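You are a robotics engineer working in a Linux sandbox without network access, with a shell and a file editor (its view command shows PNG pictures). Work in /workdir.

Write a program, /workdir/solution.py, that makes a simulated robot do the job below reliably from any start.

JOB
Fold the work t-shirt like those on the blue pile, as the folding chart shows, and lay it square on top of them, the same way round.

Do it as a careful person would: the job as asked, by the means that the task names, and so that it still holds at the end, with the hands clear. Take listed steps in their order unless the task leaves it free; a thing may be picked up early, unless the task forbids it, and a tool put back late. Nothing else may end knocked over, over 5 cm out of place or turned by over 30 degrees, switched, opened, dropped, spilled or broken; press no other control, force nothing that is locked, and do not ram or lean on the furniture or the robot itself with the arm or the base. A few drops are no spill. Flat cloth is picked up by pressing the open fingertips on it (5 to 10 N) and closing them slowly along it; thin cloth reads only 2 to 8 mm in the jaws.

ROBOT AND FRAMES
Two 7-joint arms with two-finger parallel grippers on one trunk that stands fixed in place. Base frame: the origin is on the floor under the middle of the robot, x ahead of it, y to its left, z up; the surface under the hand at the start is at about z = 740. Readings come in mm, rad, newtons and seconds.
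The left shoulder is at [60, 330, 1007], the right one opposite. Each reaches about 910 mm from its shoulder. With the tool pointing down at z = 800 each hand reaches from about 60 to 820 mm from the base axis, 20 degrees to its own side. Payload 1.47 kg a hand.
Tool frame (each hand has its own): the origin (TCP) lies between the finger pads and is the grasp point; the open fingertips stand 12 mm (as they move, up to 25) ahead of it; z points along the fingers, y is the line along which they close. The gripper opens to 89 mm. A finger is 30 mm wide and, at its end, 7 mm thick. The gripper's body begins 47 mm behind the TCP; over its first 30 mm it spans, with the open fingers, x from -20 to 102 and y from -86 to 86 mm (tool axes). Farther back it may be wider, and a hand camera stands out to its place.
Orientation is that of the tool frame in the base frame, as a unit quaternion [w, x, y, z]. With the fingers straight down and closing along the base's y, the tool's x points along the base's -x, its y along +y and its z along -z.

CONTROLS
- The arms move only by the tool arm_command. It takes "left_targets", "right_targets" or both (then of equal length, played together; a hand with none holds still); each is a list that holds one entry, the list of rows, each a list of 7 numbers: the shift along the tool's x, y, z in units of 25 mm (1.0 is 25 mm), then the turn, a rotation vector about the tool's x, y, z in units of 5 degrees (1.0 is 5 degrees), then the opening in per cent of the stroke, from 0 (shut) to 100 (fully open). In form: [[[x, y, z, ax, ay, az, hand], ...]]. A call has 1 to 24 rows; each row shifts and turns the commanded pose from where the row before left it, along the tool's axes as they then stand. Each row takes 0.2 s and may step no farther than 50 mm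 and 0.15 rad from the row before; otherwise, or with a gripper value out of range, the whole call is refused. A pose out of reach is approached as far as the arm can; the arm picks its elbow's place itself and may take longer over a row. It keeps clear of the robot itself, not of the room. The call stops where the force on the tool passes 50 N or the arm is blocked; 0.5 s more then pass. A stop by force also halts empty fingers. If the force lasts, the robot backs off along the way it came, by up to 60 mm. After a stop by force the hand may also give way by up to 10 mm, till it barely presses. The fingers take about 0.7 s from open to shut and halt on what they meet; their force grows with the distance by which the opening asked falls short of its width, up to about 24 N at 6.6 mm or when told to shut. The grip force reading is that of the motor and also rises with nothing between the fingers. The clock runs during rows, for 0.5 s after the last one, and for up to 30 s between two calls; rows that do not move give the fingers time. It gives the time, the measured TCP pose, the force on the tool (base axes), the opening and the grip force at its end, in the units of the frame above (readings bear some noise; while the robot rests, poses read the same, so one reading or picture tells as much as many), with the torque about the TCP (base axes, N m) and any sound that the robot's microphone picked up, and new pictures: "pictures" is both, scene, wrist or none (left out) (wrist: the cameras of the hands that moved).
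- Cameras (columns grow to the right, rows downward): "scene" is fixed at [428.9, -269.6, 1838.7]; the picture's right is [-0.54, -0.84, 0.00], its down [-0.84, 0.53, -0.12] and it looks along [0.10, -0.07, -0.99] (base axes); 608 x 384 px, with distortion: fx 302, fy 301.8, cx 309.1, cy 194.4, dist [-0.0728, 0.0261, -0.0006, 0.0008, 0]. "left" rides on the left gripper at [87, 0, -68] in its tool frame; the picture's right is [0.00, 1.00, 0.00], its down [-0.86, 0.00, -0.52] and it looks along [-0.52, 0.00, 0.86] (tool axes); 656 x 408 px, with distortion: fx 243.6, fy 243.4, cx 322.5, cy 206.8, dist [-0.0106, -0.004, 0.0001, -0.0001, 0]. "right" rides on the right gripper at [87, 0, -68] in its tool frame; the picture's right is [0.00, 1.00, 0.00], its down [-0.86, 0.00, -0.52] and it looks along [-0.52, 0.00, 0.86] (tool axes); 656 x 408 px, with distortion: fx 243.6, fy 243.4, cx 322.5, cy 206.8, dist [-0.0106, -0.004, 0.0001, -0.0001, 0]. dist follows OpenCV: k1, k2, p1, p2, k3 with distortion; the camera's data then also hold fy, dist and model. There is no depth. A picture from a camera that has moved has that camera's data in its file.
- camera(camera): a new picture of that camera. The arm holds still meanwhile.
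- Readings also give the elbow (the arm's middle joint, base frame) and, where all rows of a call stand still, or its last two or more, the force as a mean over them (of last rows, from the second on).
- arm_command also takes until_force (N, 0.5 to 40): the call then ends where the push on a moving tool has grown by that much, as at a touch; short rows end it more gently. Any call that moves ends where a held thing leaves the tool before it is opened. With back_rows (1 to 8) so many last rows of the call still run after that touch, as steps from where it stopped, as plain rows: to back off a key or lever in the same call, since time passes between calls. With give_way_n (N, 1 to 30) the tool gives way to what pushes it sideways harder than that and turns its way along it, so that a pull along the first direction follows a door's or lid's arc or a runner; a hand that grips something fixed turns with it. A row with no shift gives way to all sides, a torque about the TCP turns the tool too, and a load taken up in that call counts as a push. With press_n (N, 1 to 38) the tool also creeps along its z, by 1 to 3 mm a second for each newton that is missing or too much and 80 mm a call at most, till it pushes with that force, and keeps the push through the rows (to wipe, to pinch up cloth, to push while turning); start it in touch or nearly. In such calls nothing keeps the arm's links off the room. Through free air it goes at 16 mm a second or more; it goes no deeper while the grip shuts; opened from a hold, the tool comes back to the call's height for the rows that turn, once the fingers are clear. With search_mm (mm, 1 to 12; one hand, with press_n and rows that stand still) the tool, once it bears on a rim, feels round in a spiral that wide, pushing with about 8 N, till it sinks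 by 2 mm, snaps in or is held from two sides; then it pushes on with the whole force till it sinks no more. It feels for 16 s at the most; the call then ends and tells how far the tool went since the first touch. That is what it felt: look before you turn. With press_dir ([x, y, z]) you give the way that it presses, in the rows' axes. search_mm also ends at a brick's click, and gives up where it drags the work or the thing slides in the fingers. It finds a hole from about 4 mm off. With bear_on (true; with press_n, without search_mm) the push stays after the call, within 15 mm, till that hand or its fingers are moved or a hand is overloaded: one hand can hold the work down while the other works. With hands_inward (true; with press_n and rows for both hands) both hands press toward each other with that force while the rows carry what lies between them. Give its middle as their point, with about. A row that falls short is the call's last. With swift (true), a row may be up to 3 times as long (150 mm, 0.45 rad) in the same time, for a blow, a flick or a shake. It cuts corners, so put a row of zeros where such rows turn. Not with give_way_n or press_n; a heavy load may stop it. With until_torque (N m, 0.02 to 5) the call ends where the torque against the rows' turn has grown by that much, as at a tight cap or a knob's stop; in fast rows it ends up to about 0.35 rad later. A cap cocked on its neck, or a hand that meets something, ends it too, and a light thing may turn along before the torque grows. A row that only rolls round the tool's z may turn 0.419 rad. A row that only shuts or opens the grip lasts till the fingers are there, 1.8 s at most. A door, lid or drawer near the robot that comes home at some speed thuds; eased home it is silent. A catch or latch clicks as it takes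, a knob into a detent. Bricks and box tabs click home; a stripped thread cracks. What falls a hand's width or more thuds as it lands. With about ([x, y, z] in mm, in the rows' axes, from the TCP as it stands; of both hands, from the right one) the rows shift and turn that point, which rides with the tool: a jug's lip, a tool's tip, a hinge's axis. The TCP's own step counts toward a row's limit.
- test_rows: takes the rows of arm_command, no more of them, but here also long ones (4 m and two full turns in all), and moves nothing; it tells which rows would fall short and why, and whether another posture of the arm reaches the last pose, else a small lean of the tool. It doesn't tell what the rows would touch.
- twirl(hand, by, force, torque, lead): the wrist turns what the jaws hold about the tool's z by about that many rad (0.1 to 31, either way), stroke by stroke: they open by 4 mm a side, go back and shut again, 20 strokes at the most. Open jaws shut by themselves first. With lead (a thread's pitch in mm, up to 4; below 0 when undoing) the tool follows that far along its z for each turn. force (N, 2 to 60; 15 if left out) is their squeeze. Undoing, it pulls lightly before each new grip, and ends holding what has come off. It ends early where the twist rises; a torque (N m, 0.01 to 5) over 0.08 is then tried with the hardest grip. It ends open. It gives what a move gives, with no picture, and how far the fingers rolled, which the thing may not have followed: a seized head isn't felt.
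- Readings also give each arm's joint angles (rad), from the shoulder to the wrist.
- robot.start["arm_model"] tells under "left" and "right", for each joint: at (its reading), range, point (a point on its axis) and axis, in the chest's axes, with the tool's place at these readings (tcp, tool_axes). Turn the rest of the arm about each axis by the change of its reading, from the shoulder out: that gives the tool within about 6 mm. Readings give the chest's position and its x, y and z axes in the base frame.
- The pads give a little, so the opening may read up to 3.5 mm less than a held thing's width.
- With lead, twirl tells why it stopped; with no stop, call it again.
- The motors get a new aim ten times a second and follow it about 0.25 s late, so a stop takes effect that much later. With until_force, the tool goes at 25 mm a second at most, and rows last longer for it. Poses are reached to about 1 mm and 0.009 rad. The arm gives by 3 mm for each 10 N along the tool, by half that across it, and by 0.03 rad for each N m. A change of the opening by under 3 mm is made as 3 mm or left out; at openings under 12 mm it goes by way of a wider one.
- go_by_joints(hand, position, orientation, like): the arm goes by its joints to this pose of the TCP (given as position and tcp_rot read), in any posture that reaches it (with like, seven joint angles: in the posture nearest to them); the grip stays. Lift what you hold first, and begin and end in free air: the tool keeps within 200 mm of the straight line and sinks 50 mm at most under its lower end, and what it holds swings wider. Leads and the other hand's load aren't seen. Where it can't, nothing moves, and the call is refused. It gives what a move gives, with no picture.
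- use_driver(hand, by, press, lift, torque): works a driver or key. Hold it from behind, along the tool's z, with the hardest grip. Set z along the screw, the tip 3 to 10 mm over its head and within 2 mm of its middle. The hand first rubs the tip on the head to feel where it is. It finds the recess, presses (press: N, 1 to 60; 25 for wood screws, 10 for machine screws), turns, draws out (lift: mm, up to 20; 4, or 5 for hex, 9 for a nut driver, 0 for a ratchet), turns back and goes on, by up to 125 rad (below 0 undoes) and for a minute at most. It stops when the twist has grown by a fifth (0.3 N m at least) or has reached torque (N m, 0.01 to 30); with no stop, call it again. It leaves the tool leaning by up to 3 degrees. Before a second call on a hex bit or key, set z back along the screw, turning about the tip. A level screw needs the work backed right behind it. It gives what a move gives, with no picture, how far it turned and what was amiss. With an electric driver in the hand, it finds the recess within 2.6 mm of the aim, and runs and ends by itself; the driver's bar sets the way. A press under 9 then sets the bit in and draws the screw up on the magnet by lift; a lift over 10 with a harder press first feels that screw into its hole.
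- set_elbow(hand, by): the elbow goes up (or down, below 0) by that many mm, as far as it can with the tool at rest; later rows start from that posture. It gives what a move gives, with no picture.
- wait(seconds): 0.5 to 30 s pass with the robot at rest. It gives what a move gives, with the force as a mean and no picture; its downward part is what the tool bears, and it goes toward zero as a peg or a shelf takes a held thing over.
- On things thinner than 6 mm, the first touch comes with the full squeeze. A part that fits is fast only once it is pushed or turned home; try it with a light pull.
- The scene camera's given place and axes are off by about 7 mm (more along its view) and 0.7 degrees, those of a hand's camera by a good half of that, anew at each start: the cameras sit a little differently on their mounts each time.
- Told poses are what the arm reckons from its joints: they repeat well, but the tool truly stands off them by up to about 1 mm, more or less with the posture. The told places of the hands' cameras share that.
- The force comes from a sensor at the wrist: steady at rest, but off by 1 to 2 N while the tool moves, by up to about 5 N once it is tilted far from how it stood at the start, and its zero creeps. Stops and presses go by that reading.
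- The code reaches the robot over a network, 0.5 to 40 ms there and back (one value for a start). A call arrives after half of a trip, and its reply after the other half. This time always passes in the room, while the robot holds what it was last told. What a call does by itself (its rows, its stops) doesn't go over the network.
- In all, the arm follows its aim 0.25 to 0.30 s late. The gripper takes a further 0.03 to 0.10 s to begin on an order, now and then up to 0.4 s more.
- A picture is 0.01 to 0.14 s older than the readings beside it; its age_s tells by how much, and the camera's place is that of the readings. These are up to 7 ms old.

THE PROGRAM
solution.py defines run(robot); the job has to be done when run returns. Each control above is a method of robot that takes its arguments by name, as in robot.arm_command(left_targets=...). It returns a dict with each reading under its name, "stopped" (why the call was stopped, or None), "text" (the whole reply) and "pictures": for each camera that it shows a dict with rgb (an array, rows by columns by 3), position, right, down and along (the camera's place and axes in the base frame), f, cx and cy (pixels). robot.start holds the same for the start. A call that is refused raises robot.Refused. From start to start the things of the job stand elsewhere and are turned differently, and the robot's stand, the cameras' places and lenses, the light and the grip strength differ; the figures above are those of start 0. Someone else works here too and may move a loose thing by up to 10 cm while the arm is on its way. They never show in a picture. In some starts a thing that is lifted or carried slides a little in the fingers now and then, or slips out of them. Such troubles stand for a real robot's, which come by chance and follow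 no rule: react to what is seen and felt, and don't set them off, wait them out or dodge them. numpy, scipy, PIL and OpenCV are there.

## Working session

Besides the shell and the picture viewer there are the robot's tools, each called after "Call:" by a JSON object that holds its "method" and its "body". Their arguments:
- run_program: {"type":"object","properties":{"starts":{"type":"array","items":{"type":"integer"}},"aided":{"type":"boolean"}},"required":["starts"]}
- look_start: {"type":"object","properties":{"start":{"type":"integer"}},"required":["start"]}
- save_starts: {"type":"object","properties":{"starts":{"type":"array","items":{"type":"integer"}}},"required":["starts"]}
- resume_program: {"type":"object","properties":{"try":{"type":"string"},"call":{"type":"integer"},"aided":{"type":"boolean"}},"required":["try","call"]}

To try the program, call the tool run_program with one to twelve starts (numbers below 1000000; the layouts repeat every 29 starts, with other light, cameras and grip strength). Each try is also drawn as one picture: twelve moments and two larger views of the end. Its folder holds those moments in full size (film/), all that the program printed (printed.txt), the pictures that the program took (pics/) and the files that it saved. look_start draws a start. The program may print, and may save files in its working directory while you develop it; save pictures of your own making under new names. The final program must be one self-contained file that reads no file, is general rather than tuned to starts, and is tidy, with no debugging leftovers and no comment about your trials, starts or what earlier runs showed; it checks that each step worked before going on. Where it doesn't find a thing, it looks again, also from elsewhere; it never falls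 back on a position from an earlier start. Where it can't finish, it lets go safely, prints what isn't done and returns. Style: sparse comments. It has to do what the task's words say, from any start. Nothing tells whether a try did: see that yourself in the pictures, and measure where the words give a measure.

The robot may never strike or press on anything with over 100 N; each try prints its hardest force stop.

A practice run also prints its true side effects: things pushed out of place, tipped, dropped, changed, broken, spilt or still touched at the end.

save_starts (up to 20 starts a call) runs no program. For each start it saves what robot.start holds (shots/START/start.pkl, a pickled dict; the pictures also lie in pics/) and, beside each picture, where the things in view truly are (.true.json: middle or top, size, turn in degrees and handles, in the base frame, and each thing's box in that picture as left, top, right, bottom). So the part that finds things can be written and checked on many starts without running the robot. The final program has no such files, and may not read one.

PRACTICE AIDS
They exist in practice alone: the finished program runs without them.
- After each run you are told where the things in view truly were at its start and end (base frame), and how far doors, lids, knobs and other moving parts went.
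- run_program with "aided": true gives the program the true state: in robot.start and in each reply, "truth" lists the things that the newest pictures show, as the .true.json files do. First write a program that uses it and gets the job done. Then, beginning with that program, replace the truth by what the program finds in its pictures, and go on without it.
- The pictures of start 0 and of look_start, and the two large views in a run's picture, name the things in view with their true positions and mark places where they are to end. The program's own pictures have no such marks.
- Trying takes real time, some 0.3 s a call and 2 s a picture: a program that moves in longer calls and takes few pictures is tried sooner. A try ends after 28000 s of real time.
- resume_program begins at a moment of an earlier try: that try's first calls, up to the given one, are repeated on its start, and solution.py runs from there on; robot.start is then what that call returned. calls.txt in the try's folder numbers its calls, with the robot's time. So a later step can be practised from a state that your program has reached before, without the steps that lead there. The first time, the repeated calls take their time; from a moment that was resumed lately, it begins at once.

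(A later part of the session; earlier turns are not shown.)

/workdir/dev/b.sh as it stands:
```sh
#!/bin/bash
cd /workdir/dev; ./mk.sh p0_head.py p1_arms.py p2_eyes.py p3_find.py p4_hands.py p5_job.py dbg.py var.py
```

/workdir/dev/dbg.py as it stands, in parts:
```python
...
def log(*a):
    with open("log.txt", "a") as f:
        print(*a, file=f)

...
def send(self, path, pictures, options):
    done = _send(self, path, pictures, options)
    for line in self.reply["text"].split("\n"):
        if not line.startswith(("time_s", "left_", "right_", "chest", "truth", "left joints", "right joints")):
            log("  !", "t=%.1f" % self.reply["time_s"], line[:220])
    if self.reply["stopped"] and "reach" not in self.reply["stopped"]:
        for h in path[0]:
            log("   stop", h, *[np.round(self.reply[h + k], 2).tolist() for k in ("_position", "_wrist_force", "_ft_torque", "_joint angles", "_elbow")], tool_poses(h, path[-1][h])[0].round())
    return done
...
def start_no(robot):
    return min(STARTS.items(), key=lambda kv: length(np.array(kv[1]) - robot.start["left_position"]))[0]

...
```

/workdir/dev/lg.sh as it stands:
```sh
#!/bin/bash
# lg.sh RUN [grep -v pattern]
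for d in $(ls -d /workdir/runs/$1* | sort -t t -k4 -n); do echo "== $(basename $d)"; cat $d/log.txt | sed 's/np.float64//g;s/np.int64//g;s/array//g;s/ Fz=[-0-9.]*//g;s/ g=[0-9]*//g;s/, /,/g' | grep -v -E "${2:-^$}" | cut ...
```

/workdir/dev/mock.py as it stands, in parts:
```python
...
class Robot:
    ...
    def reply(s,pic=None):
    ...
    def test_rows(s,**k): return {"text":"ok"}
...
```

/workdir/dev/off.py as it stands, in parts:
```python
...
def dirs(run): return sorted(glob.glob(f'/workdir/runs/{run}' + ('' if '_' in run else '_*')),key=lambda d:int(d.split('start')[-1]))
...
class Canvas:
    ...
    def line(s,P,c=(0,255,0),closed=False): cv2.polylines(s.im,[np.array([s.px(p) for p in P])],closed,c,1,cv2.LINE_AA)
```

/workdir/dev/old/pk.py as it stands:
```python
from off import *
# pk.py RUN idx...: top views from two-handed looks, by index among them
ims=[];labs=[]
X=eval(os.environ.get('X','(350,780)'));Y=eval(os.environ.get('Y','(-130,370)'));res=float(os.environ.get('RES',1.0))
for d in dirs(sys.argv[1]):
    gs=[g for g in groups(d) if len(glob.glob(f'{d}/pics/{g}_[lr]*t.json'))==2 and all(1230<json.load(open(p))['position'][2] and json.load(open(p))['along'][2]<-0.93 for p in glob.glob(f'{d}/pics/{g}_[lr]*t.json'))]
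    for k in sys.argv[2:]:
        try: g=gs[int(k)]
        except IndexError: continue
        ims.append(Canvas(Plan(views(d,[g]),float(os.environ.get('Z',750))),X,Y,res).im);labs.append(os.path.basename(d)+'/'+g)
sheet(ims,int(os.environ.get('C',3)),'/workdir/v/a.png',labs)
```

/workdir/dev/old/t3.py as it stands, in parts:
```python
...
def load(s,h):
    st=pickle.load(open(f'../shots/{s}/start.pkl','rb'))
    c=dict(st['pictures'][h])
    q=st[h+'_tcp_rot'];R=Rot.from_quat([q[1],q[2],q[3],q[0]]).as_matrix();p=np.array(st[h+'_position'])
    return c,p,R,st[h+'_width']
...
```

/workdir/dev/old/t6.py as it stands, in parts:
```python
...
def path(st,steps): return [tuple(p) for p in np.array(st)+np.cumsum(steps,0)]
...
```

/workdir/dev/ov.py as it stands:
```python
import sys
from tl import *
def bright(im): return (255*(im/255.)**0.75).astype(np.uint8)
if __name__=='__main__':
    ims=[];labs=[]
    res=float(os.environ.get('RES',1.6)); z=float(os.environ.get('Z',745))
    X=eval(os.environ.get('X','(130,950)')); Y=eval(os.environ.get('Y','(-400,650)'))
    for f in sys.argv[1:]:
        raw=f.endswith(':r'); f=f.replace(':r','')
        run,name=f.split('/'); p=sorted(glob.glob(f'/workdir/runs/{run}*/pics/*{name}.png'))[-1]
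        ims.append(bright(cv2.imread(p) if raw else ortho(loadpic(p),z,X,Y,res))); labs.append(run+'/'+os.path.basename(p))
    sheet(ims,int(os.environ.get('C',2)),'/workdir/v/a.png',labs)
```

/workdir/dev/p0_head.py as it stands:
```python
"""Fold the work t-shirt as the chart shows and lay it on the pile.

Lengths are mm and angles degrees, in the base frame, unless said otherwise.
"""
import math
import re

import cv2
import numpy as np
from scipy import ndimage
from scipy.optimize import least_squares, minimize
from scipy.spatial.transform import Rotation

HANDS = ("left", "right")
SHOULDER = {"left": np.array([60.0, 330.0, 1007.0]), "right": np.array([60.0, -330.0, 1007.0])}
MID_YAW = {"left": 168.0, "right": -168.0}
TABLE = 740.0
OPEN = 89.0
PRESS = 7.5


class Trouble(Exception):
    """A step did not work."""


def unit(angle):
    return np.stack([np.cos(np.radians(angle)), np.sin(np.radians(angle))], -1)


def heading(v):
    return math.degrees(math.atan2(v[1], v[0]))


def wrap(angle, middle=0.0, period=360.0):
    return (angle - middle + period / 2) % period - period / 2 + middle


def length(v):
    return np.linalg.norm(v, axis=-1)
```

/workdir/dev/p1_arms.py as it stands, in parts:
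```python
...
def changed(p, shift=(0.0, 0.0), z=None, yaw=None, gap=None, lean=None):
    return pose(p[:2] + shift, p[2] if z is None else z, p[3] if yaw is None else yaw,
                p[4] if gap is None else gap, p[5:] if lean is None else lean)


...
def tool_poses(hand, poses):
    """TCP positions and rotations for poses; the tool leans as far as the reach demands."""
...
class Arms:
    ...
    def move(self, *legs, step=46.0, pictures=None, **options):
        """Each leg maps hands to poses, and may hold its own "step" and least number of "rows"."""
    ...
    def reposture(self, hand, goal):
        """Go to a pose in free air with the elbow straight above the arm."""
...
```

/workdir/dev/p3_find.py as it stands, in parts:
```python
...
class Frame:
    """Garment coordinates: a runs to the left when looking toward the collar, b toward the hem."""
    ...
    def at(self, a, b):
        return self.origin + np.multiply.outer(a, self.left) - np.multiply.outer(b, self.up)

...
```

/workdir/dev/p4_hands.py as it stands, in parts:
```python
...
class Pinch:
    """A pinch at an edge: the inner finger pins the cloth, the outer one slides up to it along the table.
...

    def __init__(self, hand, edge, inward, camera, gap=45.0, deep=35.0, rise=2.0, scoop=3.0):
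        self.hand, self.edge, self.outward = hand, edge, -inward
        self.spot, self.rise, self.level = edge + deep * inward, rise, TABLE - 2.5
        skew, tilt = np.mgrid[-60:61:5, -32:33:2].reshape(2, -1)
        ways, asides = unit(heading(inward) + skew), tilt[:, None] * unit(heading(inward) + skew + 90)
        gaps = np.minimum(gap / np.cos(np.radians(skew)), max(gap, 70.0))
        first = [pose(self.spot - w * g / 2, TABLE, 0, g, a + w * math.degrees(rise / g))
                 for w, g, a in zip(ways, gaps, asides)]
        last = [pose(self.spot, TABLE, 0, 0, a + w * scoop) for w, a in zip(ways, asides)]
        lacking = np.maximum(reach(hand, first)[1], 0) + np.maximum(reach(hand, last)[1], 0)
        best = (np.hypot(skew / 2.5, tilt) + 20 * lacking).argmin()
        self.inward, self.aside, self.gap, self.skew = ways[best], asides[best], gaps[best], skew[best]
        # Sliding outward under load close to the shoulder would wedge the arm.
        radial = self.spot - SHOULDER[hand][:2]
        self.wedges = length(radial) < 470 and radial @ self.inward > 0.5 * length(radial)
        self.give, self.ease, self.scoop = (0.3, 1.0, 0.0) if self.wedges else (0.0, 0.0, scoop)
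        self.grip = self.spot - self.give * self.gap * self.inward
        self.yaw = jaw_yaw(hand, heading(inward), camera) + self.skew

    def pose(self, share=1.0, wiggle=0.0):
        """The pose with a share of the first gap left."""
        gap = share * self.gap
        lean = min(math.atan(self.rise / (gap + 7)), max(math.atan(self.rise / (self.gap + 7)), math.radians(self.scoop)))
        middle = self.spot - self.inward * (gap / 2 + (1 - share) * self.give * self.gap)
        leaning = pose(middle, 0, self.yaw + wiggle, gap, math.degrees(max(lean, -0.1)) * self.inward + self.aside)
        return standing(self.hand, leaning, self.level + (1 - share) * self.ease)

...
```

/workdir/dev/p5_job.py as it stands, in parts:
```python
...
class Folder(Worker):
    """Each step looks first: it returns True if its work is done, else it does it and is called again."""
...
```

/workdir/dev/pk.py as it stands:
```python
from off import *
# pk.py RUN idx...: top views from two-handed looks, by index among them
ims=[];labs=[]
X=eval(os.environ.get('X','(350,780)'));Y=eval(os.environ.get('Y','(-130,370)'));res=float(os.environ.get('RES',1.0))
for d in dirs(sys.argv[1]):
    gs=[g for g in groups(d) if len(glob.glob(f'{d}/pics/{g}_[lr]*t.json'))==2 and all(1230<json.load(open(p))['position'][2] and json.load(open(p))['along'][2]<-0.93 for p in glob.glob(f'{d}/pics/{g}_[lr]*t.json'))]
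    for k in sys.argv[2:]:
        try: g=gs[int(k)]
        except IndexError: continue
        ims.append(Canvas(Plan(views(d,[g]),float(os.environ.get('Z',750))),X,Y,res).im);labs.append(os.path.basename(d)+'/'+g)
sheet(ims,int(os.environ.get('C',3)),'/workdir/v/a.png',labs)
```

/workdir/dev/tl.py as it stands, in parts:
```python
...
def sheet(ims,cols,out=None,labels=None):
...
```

View /workdir/v/a.png

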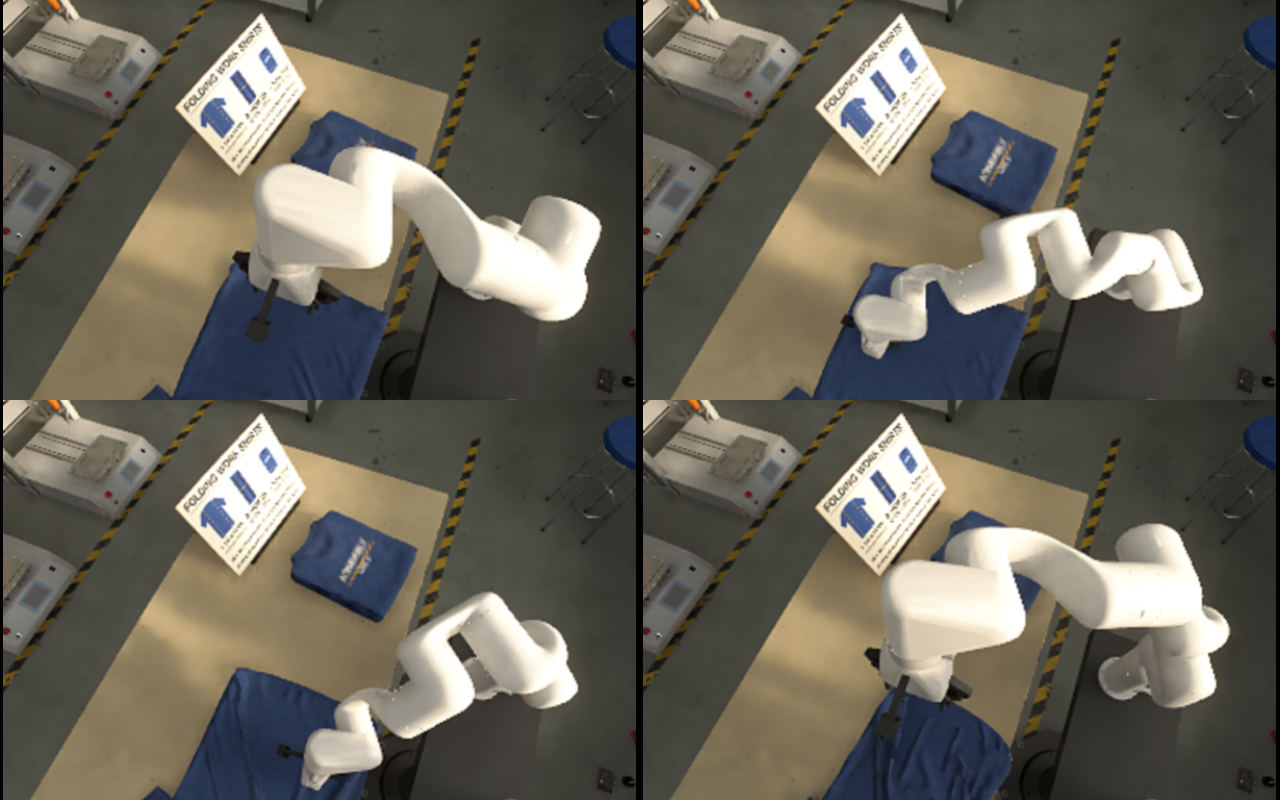

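```bash
cd /workdir/dev
python3 - <<'EOF'
s=open('p4_hands.py').read()
s=s.replace("rise=2.0, scoop=3.0):","rise=2.0, scoop=3.0, cant=0.0):")
s=s.replace("np.hypot(skew / 2.5, tilt) +","np.hypot(skew / 2.5, tilt - cant) +")
open('p4_hands.py','w').write(s)
s=open('dbg.py').read()
s=s.replace('''if not line.startswith(("time_s",''','''if not line.startswith(("stops so far", "time_s",''')
open('dbg.py','w').write(s)
EOF
cat > y1.py <<'EOF'
VARIANTS = {}
def _run(robot):
    W = Folder(robot); A = W.arms
    A.move({h: changed(A.at[h], z=1150) for h in HANDS})
    n = start_no(robot)
    cases = {1108: [((565, 516), 86.5, 675, 105, 0), ((585, 540), 80, 675, 105, 0)], 1109: [((587, 455), 79.4, 348, 105, 1)], 1110: [((572, 395), 81.3, 353, 105, 1)], 1111: [((550, 385), 90, 353, 105, 1)], 1112: [((565, 490), 90, 675, 105, 0)]}[n]
    for o, ang, b, half, packet in cases:
        for cant in (0, -10, -20):
            F = Frame(o, ang)
            how = dict(gap=70, deep=50, rise=9, scoop=14) if packet else dict(gap=62, deep=50, rise=5, scoop=10)
            ps = [Pinch(h, F.at(s * half, b), F.up, 0, cant=cant * (h == "right"), **how) for h, s in (("left", -1), ("right", 1))]
            L, R = ps
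            try:
                A.move({"right": pose((450, -330), 1000, -180, 70)})
                A.reposture("left", changed(L.pose(), z=820))
                A.reposture("right", changed(R.pose(), (-90, -90), z=820))
                A.move({"right": changed(R.pose(), (-90, 0), z=820)})
            except Trouble as t:
                log("trouble", t); continue
            out = []
            for share in (1, 0):
                now, rows = A.sent["right"], []
                for k in range(20):
                    p = changed(R.pose(share), (-90 + 10 * k, 0), z=820)
                    (place,), turn = tool_poses("right", p); turn = turn[0]
                    rows.append([*now[1].inv().apply(place - now[0]) / 25, *np.degrees((now[1].inv() * turn).as_rotvec()) / 5, 50])
                    now = place, turn
                text = robot.test_rows(right_targets=[np.array(rows).tolist()])["text"]
                m = re.search(r"row (\d+)", text)
                out.append((-90 + 10 * (int(m.group(1)) - 1), "other" in text) if m else text[:80])
            log(o, ang, b, cant, L.skew, L.aside.round(), R.aside.round(), "first bad dx", out, np.round(A.reply["left_elbow"]), np.round(A.reply["right_elbow"]))
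EOF
./mk.sh p0_head.py p1_arms.py p2_eyes.py p3_find.py p4_hands.py p5_job.py dbg.py y1.py
```

```text
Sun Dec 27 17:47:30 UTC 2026
```

Call:
{"method": "run_program", "body": {"starts": [1108,1109,1110,1111,1112], "aided": true}}

```text
start 1108: the program ran to its end; ended at 52 s after 40 calls; force stops 0; side effects: none; picture: runs/037_start1108/film.png
truly, at the start (base frame, mm): work t-shirt middle [445.0, 88.0, 751.0], its own corners (two of the hem, then the upper outer ends) [[598.0, 97.0, 766.0], [353.0, 200.0, 790.0], [550.0, -208.0, 741.0], [338.0, 394.0, 741.0]], the middle of its top edge [625.0, 167.0, 742.0], 47% lying open; folded work t-shirt middle [446.0, -517.0, 789.0], turned -97.0 degrees
truly, at the end (base frame, mm): work t-shirt middle [445.0, 88.0, 751.0], its own corners (two of the hem, then the upper outer ends) [[598.0, 97.0, 766.0], [353.0, 200.0, 790.0], [550.0, -208.0, 741.0], [338.0, 394.0, 741.0]], the middle of its top edge [625.0, 167.0, 742.0], 47% lying open; folded work t-shirt middle [446.0, -517.0, 789.0], turned -97.0 degrees; folded work t-shirt middle [456.0, -521.0, 749.0], turned -98.0 degrees; folded work t-shirt middle [462.0, -525.0, 769.0], turned -96.0 degrees

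start 1109: the program ran to its end; ended at 32 s after 20 calls; force stops 0; side effects: none; picture: runs/037_start1109/film.png
truly, at the start (base frame, mm): work t-shirt middle [440.0, 14.0, 751.0], its own corners (two of the hem, then the upper outer ends) [[594.0, 18.0, 766.0], [352.0, 128.0, 790.0], [537.0, -285.0, 741.0], [342.0, 323.0, 741.0]], the middle of its top edge [623.0, 87.0, 742.0], 47% lying open; folded work t-shirt middle [469.0, -556.0, 789.0], turned -85.0 degrees
truly, at the end (base frame, mm): work t-shirt middle [440.0, 14.0, 751.0], its own corners (two of the hem, then the upper outer ends) [[594.0, 18.0, 766.0], [352.0, 128.0, 790.0], [537.0, -285.0, 741.0], [342.0, 323.0, 741.0]], the middle of its top edge [623.0, 87.0, 742.0], 47% lying open

start 1110: the program ran to its end; ended at 33 s after 20 calls; force stops 0; side effects: none; picture: runs/037_start1110/film.png
truly, at the start (base frame, mm): work t-shirt middle [485.0, -43.0, 751.0], its own corners (two of the hem, then the upper outer ends) [[629.0, 8.0, 766.0], [365.0, 38.0, 790.0], [669.0, -298.0, 741.0], [295.0, 221.0, 741.0]], the middle of its top edge [635.0, 83.0, 742.0], 47% lying open
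truly, at the end (base frame, mm): work t-shirt middle [485.0, -43.0, 751.0], its own corners (two of the hem, then the upper outer ends) [[629.0, 8.0, 766.0], [365.0, 38.0, 790.0], [669.0, -298.0, 741.0], [295.0, 221.0, 741.0]], the middle of its top edge [635.0, 83.0, 742.0], 47% lying open

start 1111: the program ran to its end; ended at 30 s after 20 calls; force stops 0; side effects: none; picture: runs/037_start1111/film.png
truly, at the start (base frame, mm): work t-shirt middle [391.0, -26.0, 751.0], its own corners (two of the hem, then the upper outer ends) [[541.0, 5.0, 766.0], [283.0, 71.0, 790.0], [537.0, -304.0, 741.0], [240.0, 262.0, 741.0]], the middle of its top edge [557.0, 78.0, 742.0], 47% lying open; folded work t-shirt middle [460.0, -512.0, 789.0], turned -96.0 degrees; folded work t-shirt middle [477.0, -520.0, 769.0], turned -95.0 degrees; folded work t-shirt middle [471.0, -516.0, 749.0], turned -98.0 degrees
truly, at the end (base frame, mm): work t-shirt middle [391.0, -26.0, 751.0], its own corners (two of the hem, then the upper outer ends) [[541.0, 5.0, 766.0], [283.0, 71.0, 790.0], [537.0, -304.0, 741.0], [240.0, 262.0, 741.0]], the middle of its top edge [557.0, 78.0, 742.0], 47% lying open

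start 1112: the program ran to its end; ended at 30 s after 21 calls; force stops 0; side effects: none; picture: runs/037_start1112/film.png
truly, at the start (base frame, mm): work t-shirt middle [418.0, 57.0, 751.0], its own corners (two of the hem, then the upper outer ends) [[569.0, 84.0, 766.0], [313.0, 158.0, 790.0], [557.0, -224.0, 741.0], [275.0, 349.0, 741.0]], the middle of its top edge [587.0, 157.0, 742.0], 47% lying open; folded work t-shirt middle [414.0, -558.0, 789.0], turned -92.0 degrees; folded work t-shirt middle [431.0, -559.0, 769.0], turned -90.0 degrees; folded work t-shirt middle [425.0, -556.0, 749.0], turned -93.0 degrees
truly, at the end (base frame, mm): work t-shirt middle [418.0, 57.0, 751.0], its own corners (two of the hem, then the upper outer ends) [[569.0, 84.0, 766.0], [313.0, 158.0, 790.0], [557.0, -224.0, 741.0], [275.0, 349.0, 741.0]], the middle of its top edge [587.0, 157.0, 742.0], 47% lying open; folded work t-shirt middle [414.0, -558.0, 789.0], turned -92.0 degrees; folded work t-shirt middle [425.0, -556.0, 749.0], turned -93.0 degrees; folded work t-shirt middle [431.0, -559.0, 769.0], turned -90.0 degrees; folding chart middle [761.0, -555.0, 875.0], turned -92.0 degrees
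```

```bash
cd /workdir/dev; W=220 ./lg.sh 037; python3 - <<'EOF'
import pickle
s=pickle.load(open('/workdir/shots/0/start.pkl','rb'))
print(str(s['arm_model']['right'])[:900])
EOF
```

```text
== 037_start1108
start 1108 None
(565,516) 86.5 675 0 -15 [ 9. -3.] [-0.  0.] first bad dx [(30,True),(20,True)] [ 263.  143. 1118.] [ -42. -221. 1265.]
(565,516) 86.5 675 -10 -15 [ 9. -3.] [10. -1.] first bad dx [(70,True),(60,True)] [ 263.  143. 1118.] [ -85. -229. 1247.]
(565,516) 86.5 675 -20 -15 [ 9. -3.] [20. -1.] first bad dx ['every row is in reach',(100,True)] [ 263.  143. 1118.] [ -51. -309. 1282.]
(585,540) 80 675 0 0 [-0.  0.] [-0.  0.] first bad dx [(60,True),(60,True)] [ 260.  147. 1129.] [-136. -175. 1169.]
(585,540) 80 675 -10 0 [-0.  0.] [10. -2.] first bad dx ['every row is in reach','every row is in reach'] [ 260.  147. 1130.] [ -76. -296. 1270.]
(585,540) 80 675 -20 0 [-0.  0.] [20. -3.] first bad dx ['every row is in reach','every row is in reach'] [ 260.  148. 1130.] [ 217. -492. 1202.]
== 037_start1109
start 1109 None
(587,455) 79.4 348 0 0 [-0.  0.] [-0.  0.] first bad dx [(60,True),(60,True)] [ 255.  241. 1213.] [  93. -176. 1259.]
(587,455) 79.4 348 -10 0 [-0.  0.] [10. -2.] first bad dx ['every row is in reach','every row is in reach'] [ 255.  241. 1213.] [ 185. -232. 1259.]
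(587,455) 79.4 348 -20 0 [-0.  0.] [20. -4.] first bad dx ['every row is in reach','every row is in reach'] [ 255.  241. 1213.] [ 196. -234. 1254.]
== 037_start1110
start 1110 None
(572,395) 81.3 353 0 0 [-0.  0.] [-0.  0.] first bad dx [(60,True),(60,True)] [ 262.  217. 1193.] [ 126. -250. 1286.]
(572,395) 81.3 353 -10 0 [-0.  0.] [10. -2.] first bad dx [(100,True),(100,True)] [ 262.  217. 1193.] [  66. -224. 1285.]
(572,395) 81.3 353 -20 0 [-0.  0.] [20. -3.] first bad dx ['every row is in reach','every row is in reach'] [ 262.  217. 1193.] [  89. -243. 1290.]
== 037_start1111
start 1111 None
(550,385) 90 353 0 0 [-0.  0.] [-0.  0.] first bad dx [(60,True),(60,True)] [ 288.  218. 1162.] [ 125. -258. 1288.]
(550,385) 90 353 -10 0 [-0.  0.] [10. -0.] first bad dx ['every row is in reach','every row is in reach'] [ 286.  215. 1163.] [ 112. -264. 1293.]
(550,385) 90 353 -20 0 [-0.  0.] [20. -0.] first bad dx ['every row is in reach','every row is in reach'] [ 286.  215. 1163.] [  71. -242. 1291.]
== 037_start1112
start 1112 None
(565,490) 90 675 0 -35 [13. -9.] [-0.  0.] first bad dx [(60,True),(40,True)] [ 269.  146. 1112.] [  23. -263. 1295.]
(565,490) 90 675 -10 -35 [13. -9.] [10. -0.] first bad dx [(90,True),(80,True)] [ 269.  146. 1112.] [ -75. -148. 1200.]
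(565,490) 90 675 -20 -35 [13. -9.] [20. -0.] first bad dx ['every row is in reach','every row is in reach'] [ 269.  146. 1112.] [ -52. -249. 1271.]
{'at': [1.87326, -0.66549, -1.52612, 1.86558, -0.68312, 1.36502, -2.62044], 'range': [[-3.05433, 3.05433], [-2.02458, 2.05949], [-3.05433, 3.05433], [-0.05236, 3.15905], [-3.05433, 3.05433], [-1.65806, 3.10669], [-3.05433, 3.05433]], 'point': [[60.0, -330.0, 0.0], [60.0, -330.0, 0.0], [113.9, -502.7, 230.5], [163.4, -485.3, 231.9], [489.1, -354.4, 221.6], [489.1, -354.4, 221.6], [555.2, -316.6, 124.8]], 'axis': [[0.0, 0.0, 1.0], [-0.9546, -0.2979, 0.0], [0.184, -0.5895, 0.7866], [-0.2767, 0.7368, 0.6169], [0.8491, 0.4881, -0.2022], [-0.4986, 0.8668, -0.0016], [0.0027, -0.0003, -1.0]], 'slides': [False, False, False, False, False, False, False], 'tcp': [555.6, -316.6, -25.0], 'tool_axes': [[-1.0, -0.0009, -0.0027], [-0.0009, 1.0, -0.0003], [0.0027, -0.0003, -1.0]]}
```

```bash
cd /workdir/dev; cat > prof.py <<'EOF'
from off import *
from ov import bright
ims=[];labs=[]
for d in dirs(sys.argv[1]):
    ps=[p for p in sorted(glob.glob(d+'/pics/*_left.json')) if not os.path.exists(p.replace('_left','_right')) and json.load(open(p))['along'][2]>-0.7 and json.load(open(p))['along'][1]<-0.5]
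    for p in ps[-1:]:
        im=cv2.imread(p.replace('json','png'))[int(os.environ.get('R0',60)):int(os.environ.get('R1',260)),130:530]
        ims.append(bright(cv2.resize(im,None,fx=1.8,fy=1.8,interpolation=cv2.INTER_CUBIC))); labs.append(os.path.basename(d))
sheet(ims,2,'/workdir/v/a.png',labs)
EOF
python3 prof.py 036 || python3 -c "
import json,glob
for p in sorted(glob.glob('/workdir/runs/036_start1109/pics/*_left.json'))[-4:]:
    j=json.load(open(p)); print(p[-14:],j['position'],j['along'])"; cp ../v/a.png ../v/b.png; X="(380,780)" Y="(-30,470)" RES=1.35 C=4 python3 pk.py 036 -2
```

```text
(no output)
```

View /workdir/v/b.png

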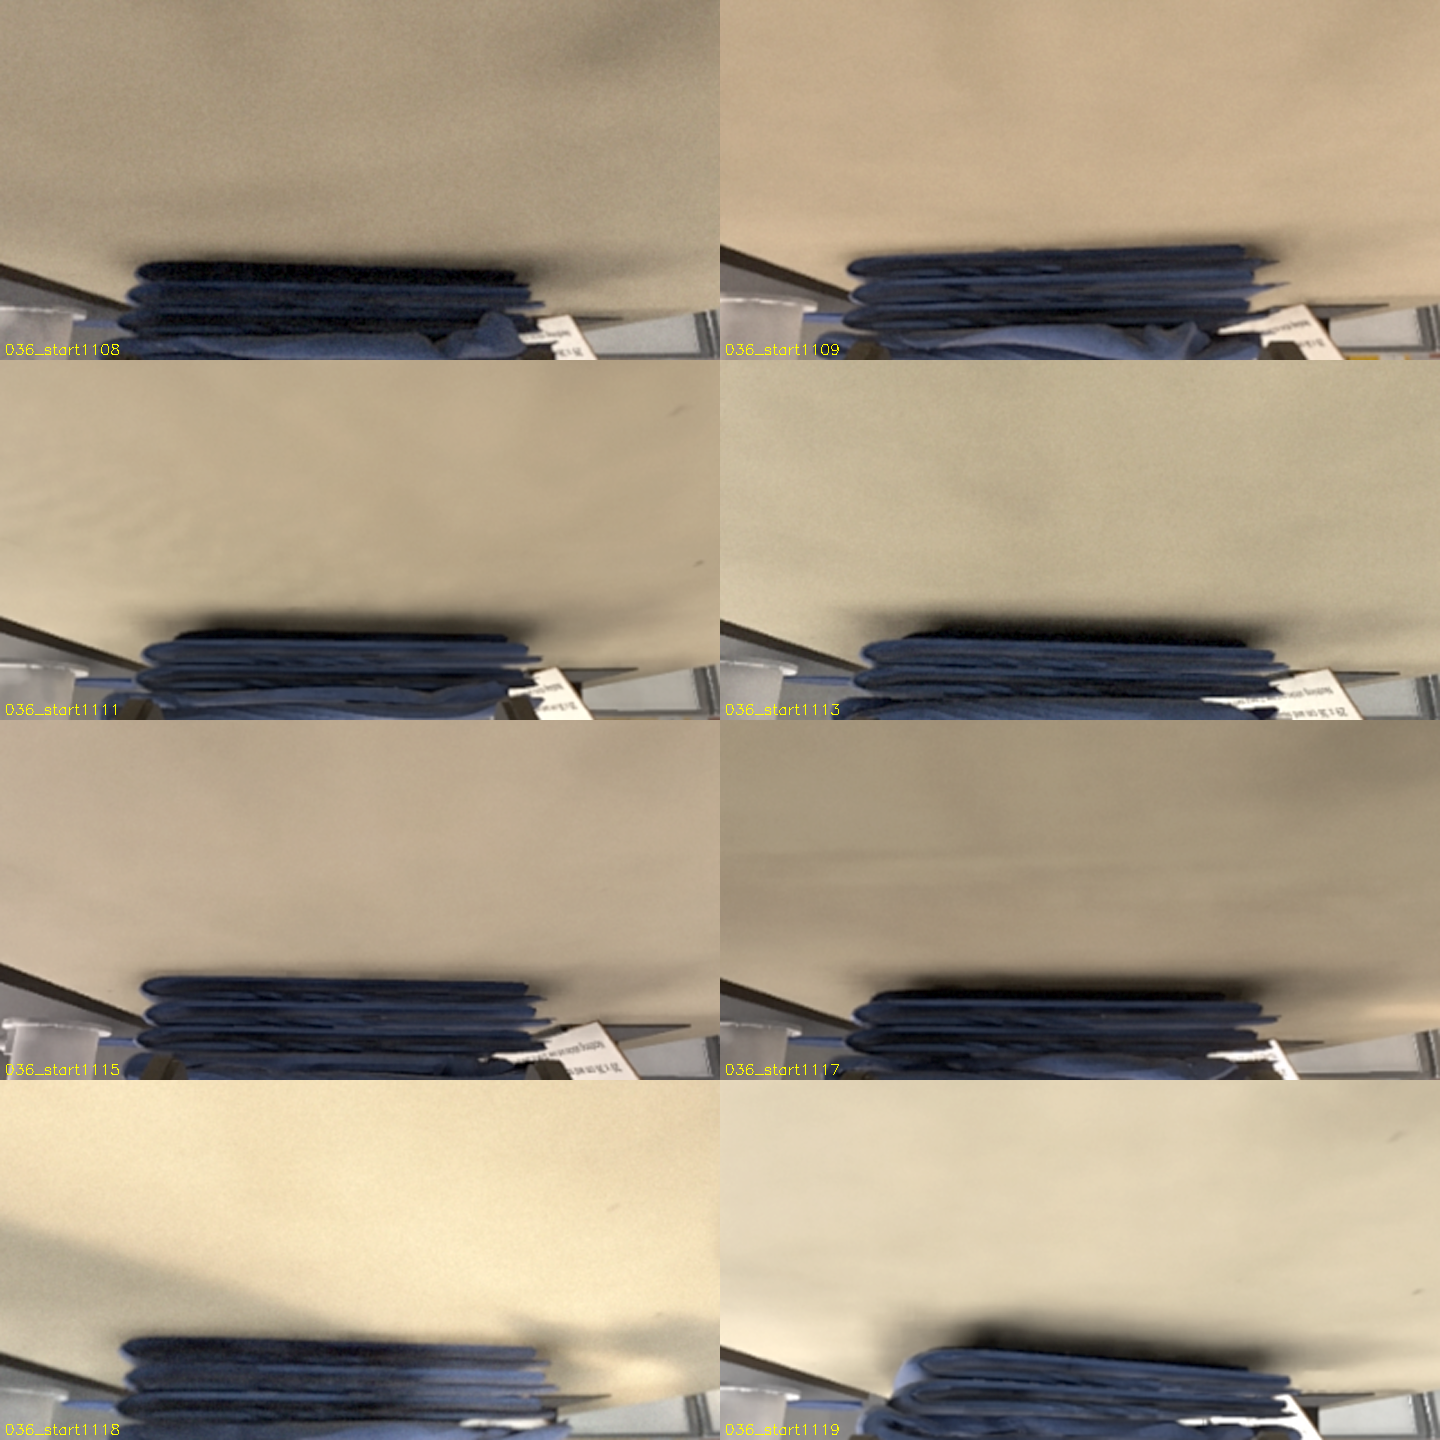

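View /workdir/v/a.png

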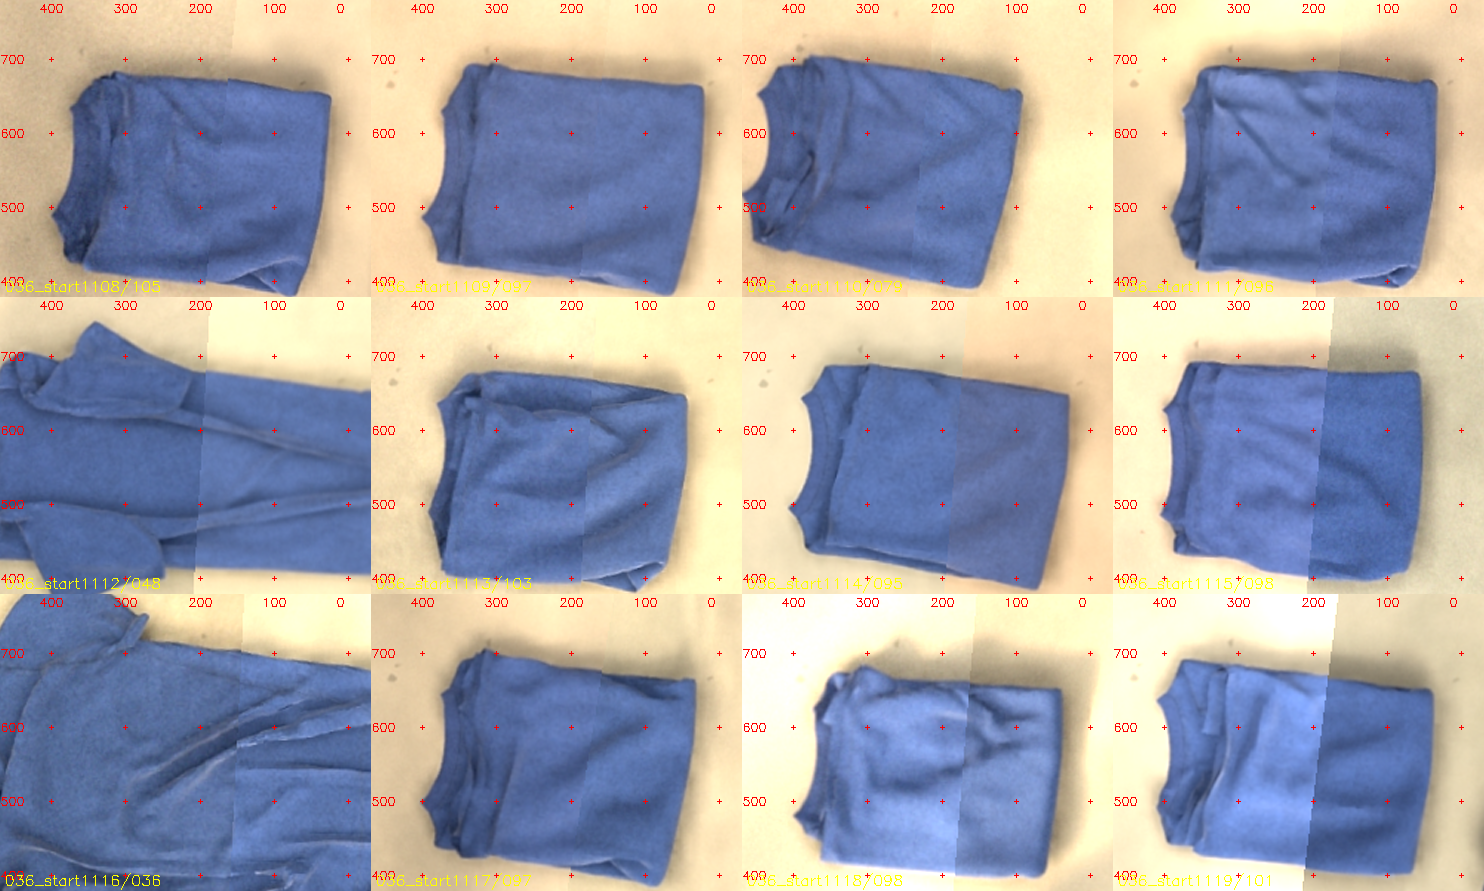

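```bash
cd /workdir/dev; sed -i "s/,130:530\]/,130:530][::-1,::-1]/" prof.py; R0=185 R1=300 python3 prof.py 036
```

```text
(no output)
```

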